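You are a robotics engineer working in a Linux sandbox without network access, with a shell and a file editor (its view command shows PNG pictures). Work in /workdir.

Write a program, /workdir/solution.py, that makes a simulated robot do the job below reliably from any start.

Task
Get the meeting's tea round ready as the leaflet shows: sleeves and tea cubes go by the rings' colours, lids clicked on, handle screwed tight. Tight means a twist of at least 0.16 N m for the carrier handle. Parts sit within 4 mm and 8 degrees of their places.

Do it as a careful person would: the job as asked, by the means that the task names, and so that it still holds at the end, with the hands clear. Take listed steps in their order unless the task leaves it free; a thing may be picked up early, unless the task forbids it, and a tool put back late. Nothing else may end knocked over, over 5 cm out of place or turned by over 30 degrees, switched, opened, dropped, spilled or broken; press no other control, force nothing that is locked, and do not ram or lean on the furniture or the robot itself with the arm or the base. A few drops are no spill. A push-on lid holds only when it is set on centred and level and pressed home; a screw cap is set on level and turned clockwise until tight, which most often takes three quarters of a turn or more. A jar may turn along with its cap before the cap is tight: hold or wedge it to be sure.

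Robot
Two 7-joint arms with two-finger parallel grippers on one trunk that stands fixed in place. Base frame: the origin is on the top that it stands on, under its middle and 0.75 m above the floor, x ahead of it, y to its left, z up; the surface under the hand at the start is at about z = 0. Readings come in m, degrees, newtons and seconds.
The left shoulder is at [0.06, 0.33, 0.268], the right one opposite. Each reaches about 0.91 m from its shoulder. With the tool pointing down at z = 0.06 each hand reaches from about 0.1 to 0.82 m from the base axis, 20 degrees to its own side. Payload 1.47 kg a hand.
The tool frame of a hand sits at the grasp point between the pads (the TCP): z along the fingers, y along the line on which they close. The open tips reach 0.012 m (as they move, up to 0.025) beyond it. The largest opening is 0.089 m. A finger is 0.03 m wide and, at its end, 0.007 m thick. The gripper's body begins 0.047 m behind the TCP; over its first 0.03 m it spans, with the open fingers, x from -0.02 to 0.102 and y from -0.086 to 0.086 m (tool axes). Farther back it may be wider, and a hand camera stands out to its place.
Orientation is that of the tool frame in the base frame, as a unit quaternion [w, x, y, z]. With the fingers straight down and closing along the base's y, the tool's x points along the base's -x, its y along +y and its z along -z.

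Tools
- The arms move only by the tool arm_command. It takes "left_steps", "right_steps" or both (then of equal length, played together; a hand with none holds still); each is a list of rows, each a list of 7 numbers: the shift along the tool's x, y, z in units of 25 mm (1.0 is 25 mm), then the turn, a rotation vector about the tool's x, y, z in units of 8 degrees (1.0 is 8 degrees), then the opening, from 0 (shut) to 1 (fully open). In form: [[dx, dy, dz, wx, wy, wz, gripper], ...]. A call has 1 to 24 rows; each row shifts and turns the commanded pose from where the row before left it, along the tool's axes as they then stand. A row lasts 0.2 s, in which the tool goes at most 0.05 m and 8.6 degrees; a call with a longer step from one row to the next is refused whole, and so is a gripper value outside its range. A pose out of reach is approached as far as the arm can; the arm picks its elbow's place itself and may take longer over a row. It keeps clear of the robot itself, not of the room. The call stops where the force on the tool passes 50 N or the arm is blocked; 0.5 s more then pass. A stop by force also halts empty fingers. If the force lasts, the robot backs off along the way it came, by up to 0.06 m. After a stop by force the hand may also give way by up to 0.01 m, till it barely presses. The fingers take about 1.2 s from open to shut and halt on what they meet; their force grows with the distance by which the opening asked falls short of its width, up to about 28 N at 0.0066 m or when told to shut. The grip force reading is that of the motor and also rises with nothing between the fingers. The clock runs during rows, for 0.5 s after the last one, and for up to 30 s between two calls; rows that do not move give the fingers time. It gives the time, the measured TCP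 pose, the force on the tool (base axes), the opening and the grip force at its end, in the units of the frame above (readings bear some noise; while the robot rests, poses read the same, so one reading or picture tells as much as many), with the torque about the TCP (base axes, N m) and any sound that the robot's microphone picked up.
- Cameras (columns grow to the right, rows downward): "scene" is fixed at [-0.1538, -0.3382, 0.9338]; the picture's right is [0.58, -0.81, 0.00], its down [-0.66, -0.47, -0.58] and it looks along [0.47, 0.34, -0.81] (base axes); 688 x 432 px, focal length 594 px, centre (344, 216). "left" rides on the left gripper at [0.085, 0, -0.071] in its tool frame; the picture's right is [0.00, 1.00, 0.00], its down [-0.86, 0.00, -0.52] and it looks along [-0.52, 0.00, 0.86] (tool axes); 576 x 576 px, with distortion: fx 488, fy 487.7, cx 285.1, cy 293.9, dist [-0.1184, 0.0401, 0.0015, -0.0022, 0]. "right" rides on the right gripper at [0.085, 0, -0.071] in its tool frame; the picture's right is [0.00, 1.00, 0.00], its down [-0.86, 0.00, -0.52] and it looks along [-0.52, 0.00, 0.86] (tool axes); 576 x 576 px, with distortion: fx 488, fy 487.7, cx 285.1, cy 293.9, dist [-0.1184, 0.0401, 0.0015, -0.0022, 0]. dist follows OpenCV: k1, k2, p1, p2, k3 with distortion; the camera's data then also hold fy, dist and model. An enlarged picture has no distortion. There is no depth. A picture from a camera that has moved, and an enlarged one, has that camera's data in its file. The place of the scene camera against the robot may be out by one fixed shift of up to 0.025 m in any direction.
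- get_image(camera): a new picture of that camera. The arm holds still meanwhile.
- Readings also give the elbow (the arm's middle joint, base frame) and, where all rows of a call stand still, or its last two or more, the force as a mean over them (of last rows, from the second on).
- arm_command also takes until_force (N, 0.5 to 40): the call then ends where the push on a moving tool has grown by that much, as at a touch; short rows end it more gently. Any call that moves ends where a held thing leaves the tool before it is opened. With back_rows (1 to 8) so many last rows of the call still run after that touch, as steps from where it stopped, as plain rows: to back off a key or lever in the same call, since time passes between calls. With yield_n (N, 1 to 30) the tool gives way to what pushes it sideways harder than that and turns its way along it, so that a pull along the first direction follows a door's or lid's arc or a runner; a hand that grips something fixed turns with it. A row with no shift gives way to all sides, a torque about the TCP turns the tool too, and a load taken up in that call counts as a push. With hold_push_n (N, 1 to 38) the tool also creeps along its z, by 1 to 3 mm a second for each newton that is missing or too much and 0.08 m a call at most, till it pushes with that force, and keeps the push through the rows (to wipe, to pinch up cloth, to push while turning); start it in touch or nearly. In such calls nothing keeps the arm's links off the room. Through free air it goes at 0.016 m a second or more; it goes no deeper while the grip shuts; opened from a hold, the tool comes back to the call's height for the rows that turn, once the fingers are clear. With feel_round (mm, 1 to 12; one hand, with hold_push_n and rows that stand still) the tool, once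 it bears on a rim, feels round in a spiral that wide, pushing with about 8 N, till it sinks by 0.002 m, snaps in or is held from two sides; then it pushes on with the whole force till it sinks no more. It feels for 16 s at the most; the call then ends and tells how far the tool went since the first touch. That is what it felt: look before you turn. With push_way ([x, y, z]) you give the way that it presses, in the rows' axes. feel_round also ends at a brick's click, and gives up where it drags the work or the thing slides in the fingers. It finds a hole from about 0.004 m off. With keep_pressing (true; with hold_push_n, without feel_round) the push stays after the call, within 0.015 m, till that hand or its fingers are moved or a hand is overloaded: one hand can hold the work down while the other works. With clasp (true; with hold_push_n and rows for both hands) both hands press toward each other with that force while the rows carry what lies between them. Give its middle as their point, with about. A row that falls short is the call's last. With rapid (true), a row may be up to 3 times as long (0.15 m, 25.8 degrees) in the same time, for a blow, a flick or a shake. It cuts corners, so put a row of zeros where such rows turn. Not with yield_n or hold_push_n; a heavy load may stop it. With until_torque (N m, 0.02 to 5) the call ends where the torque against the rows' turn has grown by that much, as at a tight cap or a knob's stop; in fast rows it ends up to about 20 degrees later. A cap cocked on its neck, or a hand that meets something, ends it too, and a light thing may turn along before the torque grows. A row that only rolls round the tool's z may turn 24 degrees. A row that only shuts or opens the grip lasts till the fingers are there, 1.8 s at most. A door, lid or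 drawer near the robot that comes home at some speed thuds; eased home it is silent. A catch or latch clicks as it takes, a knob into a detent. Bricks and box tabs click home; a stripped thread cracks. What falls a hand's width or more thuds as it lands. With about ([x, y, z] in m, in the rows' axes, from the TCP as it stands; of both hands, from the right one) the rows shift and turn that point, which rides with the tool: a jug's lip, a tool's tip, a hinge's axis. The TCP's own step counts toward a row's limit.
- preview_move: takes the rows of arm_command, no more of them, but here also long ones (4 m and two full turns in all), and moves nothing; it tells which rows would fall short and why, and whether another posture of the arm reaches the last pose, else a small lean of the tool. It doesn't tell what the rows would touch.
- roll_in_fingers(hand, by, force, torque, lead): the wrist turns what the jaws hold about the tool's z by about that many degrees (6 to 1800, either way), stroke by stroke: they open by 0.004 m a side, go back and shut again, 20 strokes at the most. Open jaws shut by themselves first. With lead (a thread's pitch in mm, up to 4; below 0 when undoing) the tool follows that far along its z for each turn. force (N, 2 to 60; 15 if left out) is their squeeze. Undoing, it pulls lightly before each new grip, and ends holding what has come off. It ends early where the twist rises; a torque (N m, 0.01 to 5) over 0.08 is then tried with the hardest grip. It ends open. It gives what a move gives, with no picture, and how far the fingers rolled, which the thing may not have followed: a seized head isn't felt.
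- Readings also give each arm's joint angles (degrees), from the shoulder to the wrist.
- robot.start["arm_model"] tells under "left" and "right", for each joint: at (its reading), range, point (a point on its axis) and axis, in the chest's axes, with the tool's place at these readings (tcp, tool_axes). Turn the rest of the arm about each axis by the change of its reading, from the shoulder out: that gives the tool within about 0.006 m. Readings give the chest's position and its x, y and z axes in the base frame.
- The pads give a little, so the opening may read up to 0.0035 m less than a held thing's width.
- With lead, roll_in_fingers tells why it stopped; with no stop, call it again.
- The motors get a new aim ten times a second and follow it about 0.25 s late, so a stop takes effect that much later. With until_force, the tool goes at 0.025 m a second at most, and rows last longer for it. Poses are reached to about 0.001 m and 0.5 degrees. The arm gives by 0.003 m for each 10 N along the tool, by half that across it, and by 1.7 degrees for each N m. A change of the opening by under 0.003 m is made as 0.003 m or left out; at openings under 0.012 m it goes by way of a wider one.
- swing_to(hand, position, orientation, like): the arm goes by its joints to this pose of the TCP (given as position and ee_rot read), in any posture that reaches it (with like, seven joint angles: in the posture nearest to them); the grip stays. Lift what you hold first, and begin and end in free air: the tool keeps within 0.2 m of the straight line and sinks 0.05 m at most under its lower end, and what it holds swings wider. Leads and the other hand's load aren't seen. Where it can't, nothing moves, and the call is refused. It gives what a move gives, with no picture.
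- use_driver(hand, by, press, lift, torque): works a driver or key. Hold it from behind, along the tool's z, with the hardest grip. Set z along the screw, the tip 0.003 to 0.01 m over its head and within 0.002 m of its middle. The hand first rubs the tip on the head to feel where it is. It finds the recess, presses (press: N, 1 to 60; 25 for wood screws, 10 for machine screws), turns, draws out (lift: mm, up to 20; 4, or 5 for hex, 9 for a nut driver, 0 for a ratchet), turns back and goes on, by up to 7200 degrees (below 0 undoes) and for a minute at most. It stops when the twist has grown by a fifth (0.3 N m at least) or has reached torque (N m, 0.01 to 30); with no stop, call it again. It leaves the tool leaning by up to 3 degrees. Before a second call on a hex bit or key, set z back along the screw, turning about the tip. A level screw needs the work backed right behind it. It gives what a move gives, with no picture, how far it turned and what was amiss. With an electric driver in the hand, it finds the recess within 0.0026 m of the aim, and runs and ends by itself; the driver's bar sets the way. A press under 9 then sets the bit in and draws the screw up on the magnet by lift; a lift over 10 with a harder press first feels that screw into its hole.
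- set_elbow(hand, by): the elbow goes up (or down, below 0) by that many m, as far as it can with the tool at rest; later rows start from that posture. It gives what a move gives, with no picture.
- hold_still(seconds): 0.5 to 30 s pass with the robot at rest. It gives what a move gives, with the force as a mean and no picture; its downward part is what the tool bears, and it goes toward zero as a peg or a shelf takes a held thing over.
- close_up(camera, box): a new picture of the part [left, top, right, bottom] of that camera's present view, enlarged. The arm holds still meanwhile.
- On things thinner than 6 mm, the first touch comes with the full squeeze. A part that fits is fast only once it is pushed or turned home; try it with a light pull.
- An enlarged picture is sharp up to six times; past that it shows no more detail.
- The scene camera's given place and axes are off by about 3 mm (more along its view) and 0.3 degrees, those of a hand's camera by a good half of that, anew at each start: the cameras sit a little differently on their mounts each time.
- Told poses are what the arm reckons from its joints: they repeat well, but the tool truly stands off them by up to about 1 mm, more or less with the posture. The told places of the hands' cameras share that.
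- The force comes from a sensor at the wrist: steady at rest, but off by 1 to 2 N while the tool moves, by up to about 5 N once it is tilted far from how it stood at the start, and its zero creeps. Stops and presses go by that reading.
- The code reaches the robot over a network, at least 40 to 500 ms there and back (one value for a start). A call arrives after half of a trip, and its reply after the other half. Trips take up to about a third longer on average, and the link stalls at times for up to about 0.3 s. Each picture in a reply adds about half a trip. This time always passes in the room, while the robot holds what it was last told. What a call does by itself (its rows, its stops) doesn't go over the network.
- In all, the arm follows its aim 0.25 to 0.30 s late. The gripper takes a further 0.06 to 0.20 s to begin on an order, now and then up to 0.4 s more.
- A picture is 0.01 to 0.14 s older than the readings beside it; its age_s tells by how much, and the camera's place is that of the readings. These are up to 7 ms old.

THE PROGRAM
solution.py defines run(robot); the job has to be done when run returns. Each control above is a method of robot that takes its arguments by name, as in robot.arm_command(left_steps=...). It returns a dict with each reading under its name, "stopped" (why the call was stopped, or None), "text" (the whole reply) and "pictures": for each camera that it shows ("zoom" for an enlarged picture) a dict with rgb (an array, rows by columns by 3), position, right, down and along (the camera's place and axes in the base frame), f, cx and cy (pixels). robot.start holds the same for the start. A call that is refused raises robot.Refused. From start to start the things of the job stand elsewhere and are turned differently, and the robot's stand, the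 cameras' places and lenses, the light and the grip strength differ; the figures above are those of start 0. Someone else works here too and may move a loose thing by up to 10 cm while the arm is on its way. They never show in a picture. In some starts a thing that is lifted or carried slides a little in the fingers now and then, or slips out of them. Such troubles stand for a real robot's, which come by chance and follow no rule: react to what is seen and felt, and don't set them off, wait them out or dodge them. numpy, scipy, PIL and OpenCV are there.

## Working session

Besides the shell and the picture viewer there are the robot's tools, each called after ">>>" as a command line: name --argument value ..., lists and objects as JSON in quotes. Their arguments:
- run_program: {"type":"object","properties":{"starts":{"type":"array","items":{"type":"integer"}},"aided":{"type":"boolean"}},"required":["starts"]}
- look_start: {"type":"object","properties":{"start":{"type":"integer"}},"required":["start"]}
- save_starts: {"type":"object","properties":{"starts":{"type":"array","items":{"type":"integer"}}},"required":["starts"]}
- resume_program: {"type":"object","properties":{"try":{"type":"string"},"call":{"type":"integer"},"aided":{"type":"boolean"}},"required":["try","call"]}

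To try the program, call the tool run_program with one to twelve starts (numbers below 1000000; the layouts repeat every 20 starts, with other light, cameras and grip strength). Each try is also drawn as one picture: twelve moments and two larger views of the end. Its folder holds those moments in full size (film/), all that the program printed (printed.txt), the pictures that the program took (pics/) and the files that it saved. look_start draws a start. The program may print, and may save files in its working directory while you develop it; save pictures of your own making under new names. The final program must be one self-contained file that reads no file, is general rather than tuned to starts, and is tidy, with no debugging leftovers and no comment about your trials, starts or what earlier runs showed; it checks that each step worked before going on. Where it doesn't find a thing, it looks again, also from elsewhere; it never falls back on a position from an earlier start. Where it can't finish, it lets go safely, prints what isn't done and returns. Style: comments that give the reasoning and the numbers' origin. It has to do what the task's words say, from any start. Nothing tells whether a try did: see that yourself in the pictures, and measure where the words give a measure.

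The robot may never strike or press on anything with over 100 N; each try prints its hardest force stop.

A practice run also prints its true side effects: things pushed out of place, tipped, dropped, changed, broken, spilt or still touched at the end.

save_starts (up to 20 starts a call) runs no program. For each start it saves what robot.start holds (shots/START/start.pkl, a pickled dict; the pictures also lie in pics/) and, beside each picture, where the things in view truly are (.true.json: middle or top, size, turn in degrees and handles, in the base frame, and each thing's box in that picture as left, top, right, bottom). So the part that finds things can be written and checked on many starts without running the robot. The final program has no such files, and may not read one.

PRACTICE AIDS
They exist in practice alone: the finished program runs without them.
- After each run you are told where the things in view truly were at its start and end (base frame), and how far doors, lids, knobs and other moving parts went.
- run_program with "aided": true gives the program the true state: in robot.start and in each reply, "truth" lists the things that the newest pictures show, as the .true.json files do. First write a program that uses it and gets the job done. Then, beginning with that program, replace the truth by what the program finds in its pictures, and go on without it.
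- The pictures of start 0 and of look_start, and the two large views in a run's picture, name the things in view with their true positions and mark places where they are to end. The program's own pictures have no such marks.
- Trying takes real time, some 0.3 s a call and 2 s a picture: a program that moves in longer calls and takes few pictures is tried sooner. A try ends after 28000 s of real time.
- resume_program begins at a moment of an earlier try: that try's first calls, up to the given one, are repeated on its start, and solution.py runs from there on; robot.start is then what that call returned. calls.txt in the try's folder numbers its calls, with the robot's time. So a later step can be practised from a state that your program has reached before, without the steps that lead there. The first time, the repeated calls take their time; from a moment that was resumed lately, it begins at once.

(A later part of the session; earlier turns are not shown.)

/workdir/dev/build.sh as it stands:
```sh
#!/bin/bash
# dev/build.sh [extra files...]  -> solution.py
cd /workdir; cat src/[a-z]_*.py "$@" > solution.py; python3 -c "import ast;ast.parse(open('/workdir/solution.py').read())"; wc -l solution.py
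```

```bash
cd /workdir; dev/build.sh; python3 dev/names.py; wc -l solution.py; diff -r src dev/src_029 | head -200
```

```text
2114 solution.py
unused local edges across
unused local edges rings
unused local sample self
unused local residuals T
unused local leaning apart
unused local white_balance face
unused local ring_colour ring
unused local guesses turns
unused local guesses knob
unused local hung rim
unused local hung centre
unused local fallen_rounds rim
unused local fallen_patches patch
unused local fallen_patches leans
unused local fallen_patches spot
unused local cube_poses middle
unused local resting side
unused local rough T
unused local shaken middle
unused local step side
unused local way at
unused local bodies but
unused local rise self
unused local lookouts hand
unused local lookouts middle
unused local find aside
unused local setting_down spin
unused local choose_drag touching
unused local placed_at spot
unused local placed_at kinds
unused local plan raised
unused local free_spots lean
unused local free_spots height
unused local free_spots cloud
unused local free_spots turns
unused local look_at_load self
unused local lay_over self
unused local lambda hand
unused local lower_cube self
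unused local click_on self
undefined []
unused ['run']
unused methods []
long lines []
2114 solution.py
diff -r src/c_view.py dev/src_029/c_view.py
109,111c109
<     seen = view.sees(points, others)
<     if seen.any():
<         seen &= view.sample(view.counted, view.project(points))[:, 0] > 0
---
>     seen = view.sees(points, others) & (view.sample(view.counted, view.project(points))[:, 0] > 0)
diff -r src/d_find.py dev/src_029/d_find.py
368,369c368
<             if score > 0.8 and apply(T - seat, thing.shape.middle)[2] > -3 * MM:
<                 found.append((score, T))
---
>             found += [(score, T)] * int(score > 0.8 and apply(T - seat, thing.shape.middle)[2] > -3 * MM)
383c382
<     for view in views if thing.fallen else []:
---
>     for view in views * thing.fallen:
402,403c401
<             if score > 0.8:
<                 sure.append(middle)
---
>             sure += [middle] * int(score > 0.8)
diff -r src/f_bench.py dev/src_029/f_bench.py
108c108,109
<         return [shifted(T, (needed - T[2, 3]) * Z) for T in (start, goal) if needed > T[2, 3] + 2 * MM] + [goal]
---
>         up, down = ([shifted(T, (needed - T[2, 3]) * Z)] * int(needed > T[2, 3] + 2 * MM) for T in (start, goal))
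>         return up + down + [goal]
201c202
<             # The mat and 0.16 m round it (0.3 m for what may have rolled), but not behind the leaflet's foot.
---
>             # The mat and 0.16 m round it, but not behind the leaflet's foot.
203,204c204
<             within = (point[0] > 0.03 and x < (0.127 if abs(y) < 0.23 else 0.28)
<                       and abs(y) < MAT[2] + (0.3 if thing.fallen else 0.16))
---
>             within = point[0] > 0.03 and x < (0.127 if abs(y) < 0.23 else 0.28) and abs(y) < 0.56
248a249
>             thing.refuted += [thing.middle] * (thing.lost and thing.fallen)
254,261d254
< 
<     def confirm(self, view, thing):
<         """The same for a thing whose pose is known only roughly. Where a fallen one isn't borne out
<         by this clear view, it was made out wrongly, and is not sought there again."""
<         seen = self.inspect(view, thing, nearby(thing))
<         if thing.lost and thing.fallen:
<             thing.refuted.append(thing.middle)
<         return seen
diff -r src/g_plan.py dev/src_029/g_plan.py
53,55c53,54
<     # The pads' corners are rounded, and miss a card's 4 mm edge if the fingers lean by much over 30 degrees.
<     pitches = [p for p in (0, 12, 20, 30, 38, 45, 52, 60, 75, 90, 105, 116, 165, 180)
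<                if lean - (35 if thing.kind == "card" else 70) < p <= min(steepest, lean + 32)]
---
>     pitches = [p for p in (0, 12, 20, 30, 38, 45, 52, 60, 75, 90, 105, 116, 165, 180) if p <= min(steepest, lean + 32)
>                and p > lean - 70]
diff -r src/h_job.py dev/src_029/h_job.py
9c9
< TRIES = 10      # at each thing; a search of the whole table counts for half of them
---
> TRIES = 6       # at each thing; a search of the whole table counts for half of them
177c177
<         if self.bench.confirm(hand.look(), thing) and length(thing.middle - planned) < 6 * MM:
---
>         if self.bench.inspect(hand.look(), thing, nearby(thing)) and length(thing.middle - planned) < 6 * MM:
190c190
<         if not bench.confirm(view, thing):
---
>         if not bench.inspect(view, thing, nearby(thing)):
213c213
<             bench.confirm(hand.look(), thing)    # it may have been moved meanwhile
---
>             bench.inspect(hand.look(), thing, nearby(thing))    # it may have been moved meanwhile
223,225c223
<             if not arrived or (thing.kind == "card" and thing.fallen):      # it shows too flatly from here
<                 return arrived
<             if not self.bench.inspect(hand.look(), thing, [thing.T], 3 * MM):
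---
>             if not (arrived and self.bench.inspect(hand.look(), thing, [thing.T], 3 * MM)):
295c293,294
<         hand.feel(shifted(T, -3 * MM * Z) @ plan.hold, 2.5)
---
>         # The card stands on 4 mm only, so it mustn't be swung in the fingers by a touch that overshoots.
>         hand.feel(shifted(T, -3 * MM * Z) @ plan.hold, 2.5, pace=0.0005 if thing.kind == "card" else 0.002)
301c300
<         return self.bench.confirm(hand.look(), thing) and abs(tilt(thing.T) - lean) < 15
---
>         return self.bench.inspect(hand.look(), thing, nearby(thing)) and abs(tilt(thing.T) - lean) < 15
470,471c469,470
<     except Exception as reason:     # whatever stops the job, nothing is to be left in the hands
<         print(f"Stopped: {reason} ({type(reason).__name__}).")
---
>     except (Unfinished, robot.Refused) as reason:
>         print(f"Stopped: {reason}.")
```

```bash
cd /workdir; cat src/a_geometry.py src/b_shapes.py
```

```text
"""Get the tea round ready as the leaflet shows.

The leaflet's steps: the sleeves go into the wells of their colour, a cup into each sleeve, a tea
cube of the ring's colour into each cup, a lid onto each cup, the room card into the slot, and the
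handle onto the stud.

Everything is found with the hand cameras, by fitting the known outline of a part to the edges in
a picture. Lengths are in metres and angles in degrees; a pose is a 4 x 4 matrix in the base frame.
The sizes of the parts and of the gripper were measured in enlarged pictures.
"""
import contextlib
import copy
import itertools

import cv2
import numpy as np
from scipy.optimize import least_squares
from scipy.spatial import KDTree
from scipy.spatial.transform import Rotation

MM = 0.001
X, Y, Z = np.eye(3)


# ------------------------------------------------------------------------------------ geometry

def unit(v):
    v = np.asarray(v, float)
    return v / np.maximum(np.linalg.norm(v, axis=-1, keepdims=True), 1e-12)


def length(v):
    return float(np.linalg.norm(v))


def wrap(angle, period=360.0):
    return (angle + period / 2) % period - period / 2


def heading(v):
    return float(np.degrees(np.arctan2(v[1], v[0])))


def angle_between(a, b):
    return float(np.degrees(np.arccos(np.clip(unit(a) @ unit(b), -1, 1))))


def from_rotvec(radians):
    return cv2.Rodrigues(np.asarray(radians, float))[0]


def rotvec(R):
    return Rotation.from_matrix(R).as_rotvec()


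def turn(axis, degrees):
    return from_rotvec(unit(axis) * np.radians(degrees))


def turn_onto(a, b):
    """The shortest turn that takes direction a to direction b."""
    axis = np.cross(a, b)
    if length(axis) < 1e-9:
        axis = np.cross(a, X if abs(a[0]) < 0.9 else Y)
    return turn(axis, angle_between(a, b))


def pose(p=(0, 0, 0), R=np.eye(3)):
    T = np.eye(4)
    T[:3, :3], T[:3, 3] = R, p
    return T


def inverse(T):
    return pose(-T[:3, :3].T @ T[:3, 3], T[:3, :3].T)


def apply(T, points):
    return np.asarray(points, float) @ T[:3, :3].T + T[:3, 3]


def shifted(T, by):
    return pose(T[:3, 3] + by, T[:3, :3])


def turned(T, R, about):
    """The pose T after the turn R (base axes) about the point `about`."""
    return pose(about + R @ (T[:3, 3] - about), R @ T[:3, :3])


def tilt(T):
    return angle_between(T[:3, 2], Z)


def levelled(T, about):
    return turned(T, turn_onto(T[:3, 2], Z), about)


# -------------------------------------------------------------------------------------- shapes
# A shape tells, in its own frame, which edges an eye sees on it (points with their tangents) and
# which points it hides from that eye. `skin` is a cloud of points on it, for clearance checks.

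def circle(radius, height, count):
    a = (np.arange(count) + 0.5) * 2 * np.pi / count
    out = np.stack([np.cos(a), np.sin(a), 0 * a], 1)
    return radius * out + height * Z, np.cross(Z, out)


class Round:
    """A turned shape about z. The outline is a list of (radius, height) in mm.

    creases: the corners of the outline that show as edges. walls: the pieces of the outline whose
    flanks show as edges. bead: (radius, height, thickness / 2) of a rolled rim.
    """

    def __init__(self, outline, creases, walls, bead=None):
        self.outline = np.array(outline, float) * MM
        self.creases, self.walls = creases, walls
        self.bead = None if bead is None else np.array(bead) * MM
        self.radius, self.height = self.outline.max(0)
        self.middle, self.size = Z * self.height / 2, np.hypot(2 * self.radius, self.height)
        rings = [a + (b - a) * s for a, b in zip(self.outline, self.outline[1:])
                 for s in np.arange(0, 1, 1 / np.ceil(length(b - a) / (8 * MM)))]
        self.skin = np.vstack([circle(r, h, 1 + int(r / (1.2 * MM)))[0] for r, h in rings])

    def edges(self, eye):
        parts = [circle(*self.outline[i], 64) for i in self.creases]
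        for i in self.walls:
            (r0, h0), (r1, h1) = self.outline[i:i + 2]
            # A cone's flank lies where its surface normal is square to the line of sight.
            cosine = (r0 + (r1 - r0) / (h1 - h0) * (eye[2] - h0)) / max(length(eye[:2]), 1e-9)
            if abs(cosine) < 1:
                for side in (-1, 1):
                    out = turn(Z, heading(eye) + side * np.degrees(np.arccos(cosine))) @ X
                    a, b = r0 * out + h0 * Z, r1 * out + h1 * Z
                    s = np.linspace(0.1, 0.9, 3 + int(abs(h1 - h0) / (2.5 * MM)))[:, None]
                    parts.append((a + s * (b - a), np.tile(unit(b - a), (len(s), 1))))
        points, tangents = (np.vstack(p) for p in zip(*parts))
        seen = ~self.hides(points, eye)
        parts = [(points[seen], tangents[seen])]
        if self.bead is not None:
            core, along = circle(*self.bead[:2], 64)
            across = unit(np.cross(along, eye - core)) * self.bead[2]
            seen = ~self.hides(core + 4 * MM * unit(eye - core), eye)
            parts += [((core + side * across)[seen], along[seen]) for side in (-1, 1)]
        return tuple(np.vstack(p) for p in zip(*parts))

    def hides(self, points, eye):
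        way = unit(eye - points)
        start = points + 1.5 * MM * way
        hidden = np.zeros(len(points), bool)
        with np.errstate(all="ignore"):
            for (r0, h0), (r1, h1) in zip(self.outline, self.outline[1:]):
                if h0 == h1:
                    t = (h0 - start[:, 2]) / way[:, 2]
                    r = np.hypot(*(start[:, :2] + t[:, None] * way[:, :2]).T)
                    hidden |= (t > 0) & (r > min(r0, r1)) & (r < max(r0, r1))
                    continue
                slope = (r1 - r0) / (h1 - h0)
                r = r0 + slope * (start[:, 2] - h0)
                a = (way[:, :2] ** 2).sum(1) - (slope * way[:, 2]) ** 2
                b = (start[:, :2] * way[:, :2]).sum(1) - r * slope * way[:, 2]
                root = np.sqrt(b * b - a * ((start[:, :2] ** 2).sum(1) - r * r))
                for t in ((-b - root) / a, (-b + root) / a):
                    h = start[:, 2] + t * way[:, 2]
                    hidden |= (t > 0) & (h > min(h0, h1)) & (h < max(h0, h1))
        return hidden


def stroke(middle, along, half, out, eye):
    """Points on a straight edge, running so that the eye sees the side `out` on the same hand of all."""
    along = along * np.sign(np.cross(along, middle - eye) @ out)
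    s = np.linspace(-0.8, 0.8, 12 if half > 5 * MM else 4)[:, None]
    return middle + s * half * along, np.tile(along, (len(s), 1))


class Block:
    """A box between the corners low and high, its edges rounded by `bevel` (mm). What shows of it
    is its outline, as far as that lies over the height `hidden` (mm)."""

    def __init__(self, low, high, bevel=0.0, hidden=-np.inf):
        self.low, self.high, self.bevel, self.hidden = np.array(low) * MM, np.array(high) * MM, bevel * MM, hidden * MM
        self.middle, self.size = (self.low + self.high) / 2, length(self.high - self.low)
        steps = [np.linspace(a, b, 2 + int((b - a) / (8 * MM))) for a, b in zip(self.low, self.high)]
        grid = np.array(list(itertools.product(*steps)))
        self.skin = grid[(np.isclose(grid, self.low) | np.isclose(grid, self.high)).any(1)]

    def edges(self, eye):
        half, axes = (self.high - self.low) / 2, np.eye(3)
        parts = [np.zeros((2, 0, 3))]       # an eye inside the box sees no outline
        for k, si, sj in itertools.product(range(3), (-1, 1), (-1, 1)):
            i, j = (k + 1) % 3, (k + 2) % 3
            if (si * (eye - self.middle)[i] > half[i]) != (sj * (eye - self.middle)[j] > half[j]):
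                core = si * (half[i] - self.bevel) * axes[i] + sj * (half[j] - self.bevel) * axes[j]
                out = unit(np.cross(axes[k], eye - self.middle - core))
                out *= np.sign(out @ core)
                parts.append(stroke(self.middle + core + self.bevel * out, axes[k], half[k], out, eye))
        points, tangents = (np.vstack(p) for p in zip(*parts))
        return points[points[:, 2] > self.hidden], tangents[points[:, 2] > self.hidden]

    def hides(self, points, eye):
        return crosses(np.array([[self.low, self.high]]), points, eye)


class Labelled:
    """A tea cube with the white label of each face that shows, as (normal, lengthwise, crosswise)."""

    HALF = 10.6 * MM, 4 * MM

    def __init__(self, labels):
        self.labels = labels

    def edges(self, eye):
        parts = [CUBE.edges(eye)]
        for (normal, *axes), k, side in itertools.product(self.labels, (0, 1), (-1, 1)):
            middle = normal * CUBE.high + side * self.HALF[k] * axes[k]
            parts.append(stroke(middle, axes[1 - k], self.HALF[1 - k], -side * axes[k], eye))
        return tuple(np.vstack(p) for p in zip(*parts))


class Carrier:
    """The carrier. Its origin is the foot of the stud, and the card's slot lies toward -x."""

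    WELLS = [np.array([x, y, 0]) * 48 * MM for x in (-1, 1) for y in (-1, 1)]
    RING = 30.2 * MM, 36.55 * MM
    BODY = Block((-108, -96, -28), (96, 96, 0))
    SOCKET = Block((-106, -32, 0), (-94, 32, 12))
    SLOT = np.array([-100, 0, 12]) * MM
    STUD = Block((-4, -4, 0), (4, 4, 16.5))
    middle, size = np.zeros(3), BODY.size
    skin = np.vstack([BODY.skin[BODY.skin[:, 2] > -20 * MM], SOCKET.skin, STUD.skin])

    def edges(self, eye):
        rings = [circle(r, 0, 48) for r in self.RING]
        points = np.vstack([well + p for well in self.WELLS for p, _ in rings])
        tangents = np.vstack([t for _ in self.WELLS for _, t in rings])
        seen = ~self.SOCKET.hides(points, eye) & ~self.STUD.hides(points, eye)
        return points[seen], tangents[seen]

    def hides(self, points, eye):
        return self.BODY.hides(points + 1.5 * MM * unit(eye - points), eye)

    def buries(self, points):
        """Whether any of the points lies well inside it."""
        inside = points[((points > self.BODY.low + 4 * MM) & (points < self.BODY.high - 4 * MM)).all(1)]
        return bool((np.linalg.norm((inside[:, None] - self.WELLS)[..., :2], axis=2).min(1) > self.RING[0]).any())


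SLEEVE = Round([(26.6, 0), (30, 28), (27.9, 28), (24.5, 0), (26.6, 0)], creases=[0, 1, 2, 3], walls=[0])
CUP = Round([(0, 0), (22.1, 0), (29.1, 57), (31, 58.5), (29.9, 60), (28.5, 58), (21.5, 3), (0, 3)],
            creases=[1], walls=[1], bead=(29.9, 58.85, 1.1))
LID = Round([(0, 13), (23, 13), (25.4, 5), (31, 5), (31, 0), (32.5, 0), (32.5, 5.6), (31.2, 7), (26.9, 7), (24.5, 17),
             (21.9, 17), (21.2, 14.3), (0, 14.3)], creases=[2, 5, 6, 9, 10, 11], walls=[8])
HANDLE = Round([(0, 0), (14, 0), (14, 16), (9, 16), (9, 92), (16, 100), (16, 122), (12, 127), (0, 127)],
               creases=[1, 2, 4, 7], walls=[1, 3, 4, 5, 6])
CUBE = Block((-12, -12, -12), (12, 12, 12), bevel=1)
CARD = Block((-2, -28, 0), (2, 28, 46))
STANDING_CARD = Block((-2, -28, 0), (2, 28, 46), hidden=13)     # its foot is in the holder or the slot
HOLDER = Block((-6.5, -32, 0), (6.5, 32, 10))
CARRIER = Carrier()

MAT_TOP, CARRIER_TOP = 8 * MM, 36 * MM


def tip_reach(opening):
    """How far the finger tips stand beyond the TCP: they swing on links 55 mm long, from 25 mm
    when nearly shut to 12 mm when open."""
    return float(np.sqrt(0.055 ** 2 - (opening / 2 - 0.009) ** 2) - 0.030)


def gripper_boxes(opening):
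    """The gripper as boxes in the tool frame: an array of their low and high corners.

    The first ten are the fingers: pad, backing strip, knuckle and the two links that flare out,
    for either side. Then come the body, the wrist and the camera.
    """
    w, tip = opening / 2 / MM, tip_reach(opening) / MM
    finger = [(15.5, w, w + 7, tip - 38, tip), (8, w + 7, w + 13, tip - 39, tip - 7),
              (14, w + 2, w + 19, tip - 52, tip - 38), (8, w + 15, w + 30, tip - 66, tip - 46),
              (8, w + 25, min(w + 50, 86), -85, tip - 56)]
    boxes = [[(-x, min(s * y0, s * y1), z0), (x, max(s * y0, s * y1), z1)]
             for x, y0, y1, z0, z1 in finger for s in (-1, 1)]
    boxes += [[(-33, -51, -68), (33, 51, -47)], [(-52, -55, -260), (52, 55, -68)], [(25, -20, -120), (106, 20, -52)]]
    return np.array(boxes) * MM


def corners(boxes):
    return np.array([corner for low, high in boxes for corner in itertools.product(*zip(low, high))])


def gap(boxes, points):
    """The least distance from the boxes to the points, up to 30 mm; below zero if one is inside."""
    points = points[((points > boxes.min((0, 1)) - 30 * MM) & (points < boxes.max((0, 1)) + 30 * MM)).all(1)]
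    over = np.maximum(boxes[:, :1] - points, points - boxes[:, 1:])
    return (np.linalg.norm(np.maximum(over, 0), axis=2) + np.minimum(over.max(2), 0)).min(initial=30 * MM)


def crosses(boxes, points, eye):
    """Which lines of sight from the eye to the points pass through one of the boxes."""
    with np.errstate(all="ignore"):
        t = (boxes[:, :, None] - points) / (eye - points)
    enter, leave = t.min(1).max(2), t.max(1).min(2)
    return ((enter < leave) & (leave > 0) & (enter < 1)).any(0)
```

```bash
cd /workdir; cat src/c_view.py
```

```text
# ------------------------------------------------------------------------- pictures and fitting

def camera_pose(picture):
    axes = np.array([picture["right"], picture["down"], picture["along"]], float).T
    return pose(picture["position"], Rotation.from_matrix(axes).as_matrix())


class View:
    """One picture of a hand camera, with where it was taken from."""

    def __init__(self, picture, tool, opening, mount=np.eye(4), gains=np.ones(3)):
        self.told, self.tool = camera_pose(picture), tool
        self.focal = np.array([picture["f"], picture.get("fy", picture["f"])], float)
        # The told centre counts from the picture's corner, array indices from a pixel's middle.
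        self.centre = np.array([picture["cx"], picture["cy"]]) - 0.5
        self.lens = np.array(picture.get("dist", np.zeros(5)), float)
        self.raw = np.asarray(picture["rgb"], np.uint8)
        self.fingers = gripper_boxes(opening)[:10] + np.array([[-1.0], [1.0]]) * MM
        self.counted = np.ones(self.raw.shape[:2], np.uint8)        # the pixels whose edges count
        self.adjust(mount, gains)

    def adjust(self, mount, gains):
        """Apply the camera's calibration: how it sits on its mount, and its colour cast."""
        self.T = self.told @ mount
        self.eye = self.T[:3, 3]
        self.rgb = cv2.GaussianBlur(self.raw * np.float32(gains), (0, 0), 0.8)
        # The square root evens out the contrast of edges in bright and in dark places.
        self.tone = np.sqrt(self.rgb / max(float(np.median(self.rgb)), 20.0))
        self.layers = {}

    def project(self, points):
        local = apply(inverse(self.T), points)
        x, y = np.clip(local[..., :2] / np.maximum(local[..., 2:], 1e-3), -1.5, 1.5).T
        k1, k2, p1, p2, k3 = self.lens
        r2 = x * x + y * y
        bend = 1 + r2 * (k1 + r2 * (k2 + r2 * k3))
        return np.stack([x * bend + 2 * p1 * x * y + p2 * (r2 + 2 * x * x),
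                         y * bend + p1 * (r2 + 2 * y * y) + 2 * p2 * x * y], -1) * self.focal + self.centre

    def rays(self, pixels):
        flat = ((np.reshape(pixels, (-1, 1, 2)) - self.centre) / self.focal).astype(float)
        flat = cv2.undistortPoints(flat, np.eye(3), self.lens)[:, 0]
        return unit(np.c_[flat, np.ones(len(flat))]) @ self.T[:3, :3].T

    def at_height(self, pixels, height):
        rays = self.rays(pixels)
        return self.eye + rays * ((height - self.eye[2]) / np.minimum(rays[:, 2], -1e-3))[:, None]

    def pixel_size(self, point):
        return length(point - self.eye) / self.focal[0]

    def sees(self, points, others=()):
        """Which points lie in the picture, with no finger and none of the others in front."""
        pixels = self.project(points)
        seen = ((pixels > 3) & (pixels < np.array(self.rgb.shape[1::-1]) - 4)).all(1)
        back = inverse(self.tool)
        seen &= ~crosses(self.fingers, apply(back, points), apply(back, self.eye))
        ways = unit(points - self.eye)
        for shape, T in others:
            toward = apply(T, shape.middle) - self.eye
            near = seen & (toward @ toward - (ways @ toward) ** 2 < (0.55 * shape.size) ** 2)
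            if near.any():
                back = inverse(T)
                seen[near] = ~shape.hides(apply(back, points[near]), apply(back, self.eye))
        return seen

    def sample(self, image, pixels):
        pixels = np.asarray(pixels, np.float32)
        grid = pixels.reshape(len(pixels), -1, 2)
        values = cv2.remap(image, grid, None, cv2.INTER_LINEAR, borderMode=cv2.BORDER_REPLICATE)
        return values.reshape(*pixels.shape[:-1], -1)


# What to weigh red, green and blue with, to tell how strongly a pixel leans toward each colour.
TINTS = {"red": (1, -1, 0), "green": (-1, 1, 0), "blue": (-1, 0, 1), "yellow": (0, 1, -1), "orange": (1, 0, -1)}

# A step of this much a pixel in View.tone counts as a clear edge; the grain stays under half of it.
CLEAR_EDGE = 0.012


def with_labels(view, T, others, colour):
    """The cube at T with its labels, each running the way along which its face is paler."""
    eye, labels = apply(inverse(T), view.eye), []
    ends = np.array(list(itertools.product((-8.5, -6.5, 6.5, 8.5), (-2, 0, 2)))) * MM
    for k in range(3):
        normal, *axes = np.roll(np.eye(3), -k, 0) * np.sign(eye[k])
        if unit(eye - normal * CUBE.high) @ normal > 0.25:
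            ways = np.array([axes, axes[::-1]])
            points = apply(T, normal * CUBE.high + ends @ ways).reshape(-1, 3)
            seen = view.sees(points, others).reshape(2, -1)
            if seen.sum(1).min() > 2:
                rgb = view.sample(view.rgb, view.project(points))
                tints = (rgb @ TINTS[colour] / (rgb.sum(1) + 12)).reshape(2, -1)
                labels.append((normal, *ways[np.argmin((tints * seen).sum(1) / seen.sum(1))]))
    return Labelled(labels)


def match_edges(view, shape, T, reach, others=(), colour=None):
    """Pair the shape's edges with those in the picture, up to `reach` pixels to either side.

    Gives the points (shape's frame), their edges' normals in the picture, the pixels where the
    edges were found, and how clear each is (0 to 1). With a colour, only a step from that colour
    to less of it counts, in the edge's own direction, which keeps print from being taken for edges.
    """
    if shape is CUBE:
        shape = with_labels(view, T, others, colour)
    local, tangents = shape.edges(apply(inverse(T), view.eye))
    points = apply(T, local)
    seen = view.sees(points, others)
    if seen.any():
        seen &= view.sample(view.counted, view.project(points))[:, 0] > 0
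    local, points, tangents = local[seen], points[seen], tangents[seen] @ T[:3, :3].T
    if len(local) == 0:
        return local, np.zeros((0, 2)), np.zeros((0, 2)), np.zeros(0)
    pixels = view.project(points)
    along = unit(view.project(points + 0.1 * MM * tangents) - pixels)
    normals = np.stack([along[:, 1], -along[:, 0]], 1)
    steps = np.arange(-np.ceil(reach) - 2, np.ceil(reach) + 2.01, 0.5)
    line = pixels[:, None] + steps[:, None] * normals[:, None]
    image = view.tone if colour is None else view.rgb
    profile = sum(view.sample(image, line + k * along[:, None]) for k in (-2, -1, 0, 1, 2)) / 5
    slope = profile[:, 2:] - profile[:, :-2]
    if colour is None:
        slope = np.sqrt((slope ** 2).mean(2))
    else:
        slope = np.maximum(-slope @ TINTS[colour], 0) / (profile.sum(2).mean(1, keepdims=True) + 12)
    before, here, after, steps = slope[:, :-2], slope[:, 1:-1], slope[:, 2:], steps[2:-2]
    peaks = (here >= before) & (here > after)
    merit = peaks * np.sqrt(np.minimum(here, 4 * CLEAR_EDGE)) * np.exp(-(steps / reach) ** 2)
    pick = np.arange(len(local)), merit.argmax(1)
    bend = np.minimum(before[pick] - 2 * here[pick] + after[pick], -1e-9)
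    offset = steps[pick[1]] + np.clip(0.25 * (before[pick] - after[pick]) / bend, -0.5, 0.5)
    clear = peaks[pick] * np.clip(2 * here[pick] / CLEAR_EDGE - 0.6, 0, 1)
    return local, normals, pixels + offset[:, None] * normals, clear


def misses(view, T, match):
    local, normals, found, _ = match
    return ((view.project(apply(T, local)) - found) * normals).sum(1)


def support(views, shape, T, others=(), colour=None):
    """The share of the shape's visible edges that the pictures bear out, and how many there are."""
    borne = count = 0
    for view in views:
        slack = max(1.2, 0.5 * MM / view.pixel_size(T[:3, 3]))
        match = match_edges(view, shape, T, 2 * slack, others, colour)
        if len(match[0]):
            borne += (match[3] * (np.abs(misses(view, T, match)) < slack)).sum()
            count += len(match[0])
    return borne / max(count, 1), count


def fit(views, shape, T, give, reach=4 * MM, others=(), colour=None, axes=np.eye(3)):
    """Move the shape from the pose T until its edges lie on those in the pictures.

    `give` tells how far it is expected to shift along (mm) and turn about the axes, which settles
    what the pictures leave open.
    """
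    both = np.kron(np.eye(2), axes)
    stiffness = both @ np.diag(np.r_[np.array(give[:3]) * MM, np.radians(give[3:])] ** -2) @ both.T
    moved = np.zeros(6)
    for share in (1, 1, 0.7, 0.5, 0.35, 0.25, 0, 0):
        rows, errors, weights, scales = [], [], [], []
        middle = apply(T, shape.middle)
        for view in views:
            pixels = max(share * reach / view.pixel_size(middle), 2.0)
            match = match_edges(view, shape, T, pixels, others, colour)
            if len(match[0]) == 0:
                continue
            points = apply(T, match[0])
            here = view.project(points)
            pull = np.stack([((view.project(points + 0.01 * MM * axis) - here) * match[1]).sum(1)
                             for axis in (X, Y, Z)], 1) / (0.01 * MM)
            rows.append(np.c_[pull, np.cross(points - middle, pull)])
            errors.append(((here - match[2]) * match[1]).sum(1))
            weights.append(match[3])
            scales.append(np.full(len(points), 0.35 * pixels))
        if not rows:
            break
        J, e, w, scale = np.vstack(rows), np.hstack(errors), np.hstack(weights), np.hstack(scales)
        step = np.zeros(6)
        for _ in range(4):
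            # Neighbouring points err alike, so each counts as if it were off by two pixels.
            robust = w / (1 + ((e + J @ step) / scale) ** 2) / 4
            step = -np.linalg.solve(J.T @ (robust[:, None] * J) + stiffness, J.T @ (robust * e) + stiffness @ moved)
        moved += step
        T = shifted(turned(T, from_rotvec(step[3:]), middle), step[:3])
    return T


def fit_carrier(view, T, give, others=()):
    """The carrier's score and pose near T. A ring's two edges lie 6 mm apart and may be taken for
    each other, so a poor fit is begun again from a little aside."""
    fits = []
    for aside in itertools.product((0, -5 * MM, 5 * MM), (0, -5 * MM, 5 * MM), (0,)):
        fitted = fit([view], CARRIER, shifted(T, aside), give, 3 * MM, others)
        fits.append((support([view], CARRIER, fitted, others)[0], fitted))
        if fits[-1][0] > 0.75:
            break
    return max(fits, key=lambda f: f[0])


def calibrate(views, carrier):
    """From pictures of the carrier taken all round: how the camera sits on its mount, and where
    the carrier stands as this arm reckons. Both are solved together, as the rings stay put."""
    matches = [match_edges(view, CARRIER, fit_carrier(view, carrier, (20, 20, 20, 5, 5, 5))[1], 2.0) for view in views]

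    def solution(x):
        return (pose(x[:3] * MM, from_rotvec(np.radians(x[3:6]))),
                pose(carrier[:3, 3] + x[6:9] * MM, from_rotvec(np.radians(x[9:])) @ carrier[:3, :3]))

    def residuals(x):
        mount, T = solution(x)
        for view in views:
            view.T = view.told @ mount
        # What each may be off by (mm and degrees): the mount as the robot's data tell, the carrier
        # freely on the mat but hardly in height or tilt.
        leeway = np.array([2, 2, 2, 0.3, 0.3, 0.3, 20, 20, 0.3, 0.2, 0.2, 10])
        return np.hstack([m[3] * misses(view, T, m) / 2 for view, m in zip(views, matches)] + [x / leeway])

    return solution(least_squares(residuals, np.zeros(12), loss="soft_l1", f_scale=1.0).x)
```

```bash
cd /workdir; cat src/d_find.py
```

```text
# ------------------------------------------------------------------------------- finding things

# Hue (from, to) and saturation (from, to), once the carrier's face has been made grey. The table
# has the yellow things' hue but only 0.35 of saturation.
COLOURS = {"red": (-20, 11, 0.42, 1), "green": (90, 165, 0.2, 1), "blue": (200, 240, 0.36, 1),
           "yellow": (35, 60, 0.56, 1), "orange": (13, 28, 0.64, 1), "wood": (14, 33, 0.36, 0.68)}
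RING_COLOURS = ("green", "blue", "red", "yellow")
SHAPES = {"sleeve": SLEEVE, "cup": CUP, "cube": CUBE, "lid": LID, "card": CARD, "handle": HANDLE}
# How far a thing's axis leans when it rests: standing, lying on its flank, or upside down.
RESTS = {"sleeve": (0, 83), "cup": (0, 81.4), "cube": (0,), "lid": (0, 180), "card": (0, 90), "handle": (0, 89)}
WIDEST = {"sleeve": (29, 28), "cup": (29.9, 59), "lid": (32.5, 3)}      # radius and height of that circle, mm
KNOB = 111 * MM * Z         # the middle of the handle's wooden knob
FLOORS = 0, MAT_TOP, CARRIER_TOP
HEIGHTS = np.array([16, 42, 68, 94]) * MM       # at which a fallen thing is sought: from the mat to the lids

# In the leaflet's order, in mm: how high each kind's origin ends over the carrier's face, how far
# it sinks to get there from where it is clear of what takes it, and from how near it counts as
# having gone in. A centred lid stops 1 mm short of home, one that is off by 2 mm bears on the rim
# 3 mm higher. The handle slips 12 mm over the stud before its thread starts.
SEATS = {"sleeve": (-6, 6, 3), "cup": (-22, 44, 5), "cube": (-5, 55, 0), "lid": (33.5, 4.5, 2.2),
         "card": (0, 12, 3), "handle": (0, 16.5, 8)}


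def places(kind):
    """Where such things belong, as poses in the carrier's frame. The lids' sip marks point to the card's side."""
    spots = {"card": [CARRIER.SLOT * (1, 1, 0)], "handle": [np.zeros(3)]}.get(kind, CARRIER.WELLS)
    return [pose(spot + SEATS[kind][0] * MM * Z, turn(Z, 180 * (kind == "lid"))) for spot in spots]


class Thing:
    def __init__(self, kind, colour):
        self.kind, self.colour, self.shape = kind, colour, SHAPES[kind]
        self.T = None           # where it was last seen
        self.lost = True        # it is not known to be there
        self.place = None       # the pose in the carrier's frame that it has been put into
        self.tries = []         # the tool's pose at each try to take it
        self.failures = 0
        self.missed = False     # it was sought everywhere in vain
        self.fallen = False     # it may lie any way up, and on top of other things
        self.refuted = []       # where it seemed to have fallen to, till it was looked at from close by
        # Printed things are fitted by their colour's outline.
        self.tint = colour if kind in ("cube", "card") else None

    def lose(self, T):
        """It was last at T, and may have fallen anyhow from there."""
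        self.T, self.lost, self.fallen, self.missed, self.refuted = T, True, True, False, []

    def outline(self, T):
        return STANDING_CARD if self.kind == "card" and tilt(T) < 20 else self.shape

    @property
    def name(self):
        return f"{self.colour} {self.kind}" if self.colour in RING_COLOURS else self.kind

    @property
    def middle(self):
        return apply(self.T, self.shape.middle)


def is_colour(rgb, colour):
    hsv = cv2.cvtColor(np.float32(rgb).reshape(1, -1, 3), cv2.COLOR_RGB2HSV)[0]
    low, high, pale, full = COLOURS[colour]
    match = ((hsv[:, 0] - low) % 360 <= high - low) & (hsv[:, 1] >= pale) & (hsv[:, 1] <= full) & (hsv[:, 2] > 14)
    return match.reshape(np.shape(rgb)[:-1])


def colours_at(view, points, others=()):
    seen = view.sees(points, others)
    return view.sample(view.rgb, view.project(points))[seen]


def edge_planes(view):
    """For every edge pixel: its ray, and the normal of the plane through the eye and that edge."""
    if "edges" not in view.layers:
        dx, dy = (cv2.Sobel(view.tone, cv2.CV_32F, *d, scale=1 / 8) for d in ((1, 0), (0, 1)))
        scale = 100 / CLEAR_EDGE
        rows, columns = np.nonzero(cv2.Canny(np.int16(dx * scale), np.int16(dy * scale), 70, 130, L2gradient=True))
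        xx, xy, yy = (cv2.GaussianBlur((a * b).sum(2), (0, 0), 1.5)[rows, columns]
                      for a, b in ((dx, dx), (dx, dy), (dy, dy)))
        across = 0.5 * np.arctan2(2 * xy, xx - yy)
        pixels = np.stack([columns, rows], 1).astype(float)
        rays = view.rays(pixels)
        planes = unit(np.cross(rays, view.rays(pixels + np.stack([-np.sin(across), np.cos(across)], 1))))
        view.layers["edges"] = pixels, rays, planes
    return view.layers["edges"]


def leaning(*angles, apart=10):
    """Directions that lean from upright by these angles, about so many degrees apart."""
    return [turn(Z, a) @ turn(Y, lean) @ Z for lean in angles
            for a in np.linspace(0, 360, max(1, int(360 / apart * np.sin(np.radians(lean)))), endpoint=False)]


def find_circles(view, radius, height, normals, within=None, count=12):
    """Centres and normals of circles of this radius whose centre lies at this height.

    Each edge pixel within the mask votes for the two centres from which such a circle would touch it.
    """
    pixels, rays, planes = edge_planes(view)
    keep = rays[:, 2] < -0.3
    if within is not None:
        keep &= within[pixels[:, 1].astype(int), pixels[:, 0].astype(int)] > 0
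    rays, planes = rays[keep], planes[keep]
    cell, size = 2 * MM, 500
    corner = view.eye[:2] - cell * size / 2
    layers = []
    for normal in normals:
        out = np.cross(unit(np.cross(normal, planes)), normal) * radius
        votes = np.zeros(size * size)
        for side in (-1, 1):
            reach = (height + side * out[:, 2] - view.eye[2]) / rays[:, 2]
            i, j = np.floor((view.eye[:2] + reach[:, None] * rays[:, :2] - side * out[:, :2] - corner) / cell).T
            inside = (i >= 0) & (i < size) & (j >= 0) & (j < size)
            votes += np.bincount((i * size + j)[inside].astype(int), reach[inside], size * size)
        layers.append(cv2.GaussianBlur(np.float32(votes).reshape(size, size), (0, 0), 0.8))
    best = np.max(layers, 0) / (view.focal[0] * 2 * np.pi * radius)
    peaks = np.argwhere((best == cv2.dilate(best, np.ones((11, 11), np.uint8))) & (best > 0.025))
    peaks = sorted(peaks, key=lambda p: -best[tuple(p)])[:count]
    return [(np.r_[corner + (p + 0.5) * cell, height], normals[int(np.argmax([v[tuple(p)] for v in layers]))])
            for p in peaks]


def find_blobs(view, colour, height, smallest, largest):
    """Middles of the patches of a colour whose area (mm2) fits, taken to lie at this height."""
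    mask = cv2.morphologyEx(np.uint8(is_colour(view.rgb, colour)), cv2.MORPH_OPEN, np.ones((2, 2), np.uint8))
    # Closing by 8 mm joins the halves of a face that its label parts.
    bridge = int(8 * MM * view.focal[0] / max(view.eye[2] - height, 0.08)) | 1
    mask = cv2.morphologyEx(mask, cv2.MORPH_CLOSE, cv2.getStructuringElement(cv2.MORPH_ELLIPSE, (bridge, bridge)))
    found = []
    for contour in cv2.findContours(mask, cv2.RETR_EXTERNAL, cv2.CHAIN_APPROX_SIMPLE)[0]:
        moments = cv2.moments(cv2.convexHull(contour))
        if moments["m00"] > 20:
            middle = view.at_height([moments["m10"] / moments["m00"], moments["m01"] / moments["m00"]], height)[0]
            if smallest < moments["m00"] * (view.pixel_size(middle) / MM) ** 2 < largest:
                found.append(middle)
    return found


def find_carrier(view, loads=()):
    """The carrier's pose from its four rings; its slot is the darkest of the four sides. loads:
    what stands in it, as (shape, pose in its frame)."""
    rings = [c for c, _ in find_circles(view, CARRIER.RING[1], CARRIER_TOP, [Z])]
    pitch = length(CARRIER.WELLS[0] - CARRIER.WELLS[1])
    best, found = 0.6, None
    for a, b in itertools.permutations(rings, 2):
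        if abs(length(a - b) - pitch) < 5 * MM:
            R = turn(Z, heading(b - a))
            T = fit([view], CARRIER, pose((a + b) / 2 + R @ Y * pitch / 2, R), (20, 20, 10, 2, 2, 10), 5 * MM)
            share, count = support([view], CARRIER, T, [(shape, T @ place) for shape, place in loads])
            if share > best and count > (150 if loads else 300):
                best, found = share, T
    if found is None:
        return None

    def brightness(T):
        seen = colours_at(view, apply(T, CARRIER.SLOT + np.linspace(-0.02, 0.02, 9)[:, None] * Y))
        return seen.mean() if len(seen) else np.inf

    return min((pose([*found[:2, 3], CARRIER_TOP], turn(Z, heading(found[:3, 0]) + a)) for a in (0, 90, 180, 270)),
               key=brightness)


def white_balance(views, carrier):
    """Gains that make the carrier's face grey."""
    face = apply(carrier, circle(22 * MM, 0, 16)[0])
    grey = np.median(np.vstack([view.sample(view.raw, view.project(face)) for view in views]), 0)
    return grey.mean() / grey


def ring_colour(views, carrier, well):
    ring = apply(carrier, well + circle(np.mean(CARRIER.RING), 0, 24)[0])
    seen = np.vstack([colours_at(view, ring) for view in views])
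    return max(RING_COLOURS, key=lambda colour: is_colour(seen, colour).sum())


def guesses(view, kind, colour):
    """Places in the picture where such a thing may lie, each as a list of poses to try."""
    def hung(rim, circles):
        return [[pose(centre - rim * up, turn_onto(Z, up)) for up in (normal, Z)] for centre, normal in circles]

    if kind == "sleeve":
        coloured = cv2.dilate(np.uint8(is_colour(view.rgb, colour)), np.ones((5, 5), np.uint8))
        return hung(28 * MM, find_circles(view, 29 * MM, 35 * MM, leaning(0, 10), coloured, 4))
    if kind == "cup":
        return hung(CUP.bead[1], find_circles(view, CUP.bead[0], 64 * MM, leaning(0, 10, 20)))
    if kind == "lid":
        return hung(5 * MM, find_circles(view, 32.5 * MM, 12 * MM, leaning(0, 10), count=16))
    if kind == "cube":
        return [cube_poses(middle) for middle in find_blobs(view, colour, 18 * MM, 250, 1700)]
    if kind == "card":
        return [[pose(middle - 28 * MM * Z, turn(Z, a)) for a in range(0, 180, 15)]
                for middle in find_blobs(view, colour, 36 * MM, 100, 3500)]
    turns = [turn(Z, a) @ turn(Y, 90) for a in range(0, 360, 4)]
    lying = [[pose(knob - R @ KNOB, R) for R in turns] for knob in find_blobs(view, "wood", 20 * MM, 400, 2000)]
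    return lying + [[pose(knob - KNOB)] for knob in find_blobs(view, "wood", MAT_TOP + KNOB[2], 400, 2000)]


def unexplained(view, others):
    """The view without the edges of the known things."""
    view = copy.copy(view)
    view.counted = view.counted.copy()
    for shape, T in others:
        if shape is CARRIER or shape in SHAPES.values():
            points = apply(T, shape.edges(apply(inverse(T), view.eye))[0])
            for column, row in view.project(points[view.sees(points, others)]):
                cv2.circle(view.counted, (round(column), round(row)), 3, 0, -1)
    return view


def fallen_rounds(view, thing):
    """Guesses for a sleeve, cup or lid that lies anyhow. An ellipse in a picture may be a circle
    that leans toward the eye or away from it, and either face may show."""
    radius, rim = np.array(WIDEST[thing.kind]) * MM
    for height in HEIGHTS:
        for centre, normal in find_circles(view, radius, height, leaning(*range(0, 80, 12)), view.counted, 4):
            ups = [side * n for n in (normal, turn(centre - view.eye, 180) @ normal) for side in (1, -1)]
            yield [view], [pose(centre - rim * up, turn_onto(Z, up)) for up in ups
                           if angle_between(up, Z) < max(RESTS[thing.kind]) + 30]


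def fallen_patches(view, views, thing):
    """Guesses for a cube, card or handle that lies anyhow, where its colour lies thickest. How
    far off that is, the other picture tells if it shows the colour too."""
    def thickness(v):
        # Leaving out the known edges parts a cube from a ring of its colour that it touches.
        coloured = is_colour(v.rgb, thing.colour or "wood") * (v.counted if thing.kind == "cube" else 1)
        return cv2.GaussianBlur(np.float32(coloured), (0, 0), 25 if thing.kind == "card" else 12)

    if thing.kind == "cube":
        patch, turns = CUBE.middle, [turn_onto(Z, up) @ turn(Z, a) for up in leaning(0, 20, 40) for a in (0, 30, 60)]
    elif thing.kind == "card":
        leans = [turn(Y, a) @ turn(X, b) for a in (0, 25, 50, 70, 90) for b in (0, -25, 25, 90)]
        patch, turns = CARD.middle, [turn(Z, a) @ lean for a in range(0, 360, 15) for lean in leans]
    else:
        patch, turns = KNOB, [turn_onto(Z, up) for up in leaning(*range(0, 121, 6), apart=5)]
    thick = thickness(view)
    peaks = np.argwhere((thick == cv2.dilate(thick, np.ones((21, 21), np.uint8))) & (thick > 0.06))
    for row, column in sorted(peaks, key=lambda p: -thick[tuple(p)])[:2]:
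        line = np.vstack([view.at_height([column, row], h * MM) for h in range(8, 150, 2)])
        agreed = sum((v.sample(thickness(v), v.project(line))[:, 0] for v in views if v is not view), np.zeros(1))
        if agreed.max() > 0.06:
            yield views, [pose(line[agreed.argmax()] - R @ patch, R) for R in turns]
        else:
            for spot in (view.at_height([column, row], height)[0] for height in HEIGHTS):
                yield [view], [pose(spot - R @ patch, R) for R in turns]


def cube_poses(middle):
    """A cube lies flat, or askew on the mat's edge."""
    return [pose(middle, turn_onto(Z, up) @ turn(Z, a)) for up in [Z] + leaning(22)[::2] for a in (0, 30, 60)]


def looks_right(view, thing, T, others):
    """Whether the colours at the pose T are those of the thing. None where it isn't in sight."""
    def ring(radius, height):
        return colours_at(view, apply(T, circle(radius * MM, height * MM, 32)[0]), others)

    if thing.kind == "sleeve":
        rim = ring(29, 28)
        return is_colour(rim, thing.colour).mean() > 0.5 if len(rim) > 6 else None
    if thing.kind in ("cup", "lid"):
        rim, beside = (ring(29.9, 59.5), ring(36, 59.5)) if thing.kind == "cup" else (ring(28, 7), ring(38, 7))
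        if min(len(rim), len(beside)) < 6:
            return None
        grey = np.median(np.ptp(rim, axis=1) / (rim.max(1) + 8)) < 0.3
        # In blue light the white rim outshines both the mat and the beige table.
        brighter = np.median(rim[:, 2]) / np.median(beside[:, 2])
        return grey and (brighter > 1.1 if thing.kind == "cup" else brighter < 1.35)
    if thing.kind == "handle":
        knob = colours_at(view, apply(T, np.linspace(104, 118, 8)[:, None] * MM * Z), others)
        return is_colour(knob, "wood").mean() > 0.4 if len(knob) > 3 else None
    return True


# Pictures bear out an empty place by 0.35 or less, a thing that is about there by 0.6 or more, and
# its very pose by 0.8 or more.
GONE, SEEN, SURE = 0.35, 0.5, 0.78


def lowest(shape, T):
    return apply(T, shape.skin)[:, 2].min()


def judge(views, thing, T, others):
    """How well the pictures' edges bear out the thing at the pose T, from 0 to 1."""
    if any(shape is CARRIER and shape.buries(apply(inverse(S) @ T, thing.shape.skin)) for shape, S in others):
        return 0.0
    share, count = support(views, thing.outline(T), T, others, thing.tint)
    # A few edges may fit by chance, the more so when they are sought in every pose.
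    enough = (20 if thing.tint else 70) * (2.5 if thing.lost and thing.fallen else 1)
    return share * min(1, count / enough) ** 2


def upright(view, thing, T):
    """The same pose told the right way up, where the thing's outline is alike either way. The
    card has a dark line of print 10 mm from its top, and none at its foot."""
    if thing.kind == "cube":
        up = max((side * axis for axis in (X, Y, Z) for side in (-1, 1)), key=lambda axis: T[2, :3] @ axis)
        return T @ pose(R=turn_onto(Z, up))
    if thing.kind == "card" and tilt(T) > 45:
        face = 2 * np.sign(apply(inverse(T), view.eye)[0])
        bands = (np.array(list(itertools.product([face], range(-20, 21), (z - 1, z + 1)))) * MM for z in (36, 10))
        top, foot = (view.sample(view.rgb, view.project(apply(T, band))).mean() for band in bands)
        return T @ turned(np.eye(4), turn(X, 180 * (top > foot)), CARD.middle)
    return T


def resting(thing, T):
    """The nearest pose in which the thing would rest on a level floor."""
    up = T[2, :3]
    side = X * np.sign(up[0]) if thing.kind == "card" else turn(Z, heading(up)) @ X
    ups = [np.cos(a) * Z + np.sin(a) * side for a in np.radians(RESTS[thing.kind])]
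    return turned(T, turn_onto(T[:3, :3] @ max(ups, key=up.dot), Z), apply(T, thing.shape.middle))


def best_pose(views, thing, starts, others, reach=4 * MM, floors=FLOORS):
    """The best of the fits from these starts, with its score. A picture tells tilt and distance
    poorly, so a pose in which the thing rests squarely on one of the floors wins a near tie."""
    def rough(T):
        clear = np.hstack([match_edges(v, thing.outline(T), T, reach / v.pixel_size(T[:3, 3]), colour=thing.tint)[3]
                           for v in views])
        return clear.sum() / max(len(clear), 40)

    def fitted(T, sink, rock):
        T = fit(views, thing.outline(T), T, (20, 20, sink, rock, rock, 30), reach, others, thing.tint)
        T = upright(views[0], thing, T)
        # Among all the ways in which a fallen thing might lean, one is apt to fit by chance. The
        # card, though, falls where it is tight, and leans as often as not.
        odd = thing.fallen and thing.kind != "card" and angle_between(T[:3, 2], resting(thing, T)[:3, 2]) > 15
        return judge(views, thing, T, others) - 0.1 * odd, T

    starts = sorted(starts, key=rough)[-12 if thing.fallen else -6:] if len(starts) > 30 else starts
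    score, T = max((fitted(T, 4, 15) for T in starts), key=lambda f: f[0])
    square = resting(thing, T)
    sight = apply(square, thing.shape.middle) - views[0].eye
    # A card stands only in its holder, on the mat, or in the slot.
    floors = [floor for floor in floors if floor > 0 or thing.outline(square) is not STANDING_CARD]
    drop = min(np.array(floors) - lowest(thing.shape, square), key=abs)
    square_score, square = fitted(shifted(square, sight * drop / sight[2]), 0.2, 0.1)
    return (square_score, square) if square_score > score - 0.04 else (score, T)


def shaken(shape, T):
    """T and poses round it, to free a fit that has caught on a wrong edge."""
    middle = apply(T, shape.middle)
    return ([T] + [shifted(T, side * by * MM) for by in (4 * X, 4 * Y, 10 * Z) for side in (-1, 1)]
            + [turned(T, turn(axis, angle), middle) for axis in (X, Y) for angle in (-12, 12)])


def polished(views, thing, score, T, others, floors=FLOORS):
    """A middling fit, begun again from poses round it for as long as that helps."""
    for _ in range(3):
        again = best_pose(views, thing, shaken(thing.shape, T), others, 4 * MM, floors) if score < SURE else (0, T)
        if again[0] < score + 0.03:
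            break
        score, T = again
    return score, T


def seated(views, thing, carrier, others, allowed):
    """Scores and poses of such things that have fallen right into one of their places. There their
    edges run close to those of what takes them, so only a very good fit counts."""
    found = []
    for seat in (carrier @ T for T in places(thing.kind)):
        if allowed(apply(seat, thing.shape.middle)):
            score, T = best_pose(views, thing, shaken(thing.shape, seat), others, floors=[lowest(thing.shape, seat)])
            # A cup's rim fits its sleeve's too, but only by sinking through its seat.
            if score > 0.8 and apply(T - seat, thing.shape.middle)[2] > -3 * MM:
                found.append((score, T))
    return sorted(found, key=lambda f: -f[0])


def search(views, thing, others, allowed):
    """The poses of all such things that the pictures show where `allowed` says, the surest first."""
    def weighed(views, starts, reach):
        """Wrong colours count against a fit, but can't outweigh edges that fit all round."""
        score, T = best_pose(views, thing, starts, others, reach)
        verdicts = [v for v in (looks_right(view, thing, T, others) for view in views) if v is not None]
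        return score - 0.2 * (not verdicts or np.mean(verdicts) < 0.5), T

    views = [unexplained(view, others) for view in views] if thing.fallen else views
    leads = [([view], starts) for view in views for starts in guesses(view, thing.kind, thing.colour)]
    for view in views if thing.fallen else []:
        leads += fallen_rounds(view, thing) if thing.kind in WIDEST else fallen_patches(view, views, thing)
    found, sure = [], []
    for witnesses, starts in leads:
        middle = np.mean([apply(T, thing.shape.middle) for T in starts], 0)
        if not allowed(middle) or any(length(middle - other) < 20 * MM for other in sure):
            continue
        score, T = weighed(witnesses, starts, 4 * MM)
        showing = [v for v in views if v.sees(apply(T, thing.shape.skin), others).mean() > 0.2]
        if score < GONE or not showing:
            continue
        score, T = weighed(showing, [T], 3 * MM)
        for _ in range(2):
            if thing.fallen and GONE < score < SURE:
                score, T = weighed(showing, shaken(thing.shape, T), 3 * MM)
        least, highest = (0.64, 0.1) if thing.fallen else (SEEN, MAT_TOP + 6 * MM)
        middle = apply(T, thing.shape.middle)
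        if score > least and -6 * MM < lowest(thing.shape, T) < highest and allowed(middle):
            found.append((score, T))
            if score > 0.8:
                sure.append(middle)
    kept = []
    for score, T in sorted(found, key=lambda f: -f[0]):
        if all(length(apply(T, thing.shape.middle) - apply(other, thing.shape.middle)) > 35 * MM for _, other in kept):
            kept.append((score, T))
    return kept


def turned_to_mark(view, T):
    """A lid's pose with x toward its sip mark, a pale patch on 24 degrees of its top ring. None
    where a highlight drowns the mark: it is a fifth brighter at least, and nothing else is."""
    ring = apply(T, circle(23.2 * MM, 17 * MM, 120)[0])
    level = np.log(view.sample(view.rgb, view.project(ring)).mean(1) + 5)

    def step(side):
        return np.mean([np.roll(level, side * k) - np.roll(level, side * (k + 4)) for k in (1, 2, 3)], 0)

    paler = np.minimum(step(-1), step(1)) * view.sees(ring)
    return T @ pose(R=turn(Z, 3 * (np.argmax(paler) + 0.5))) if paler.max() > 0.2 else None
```

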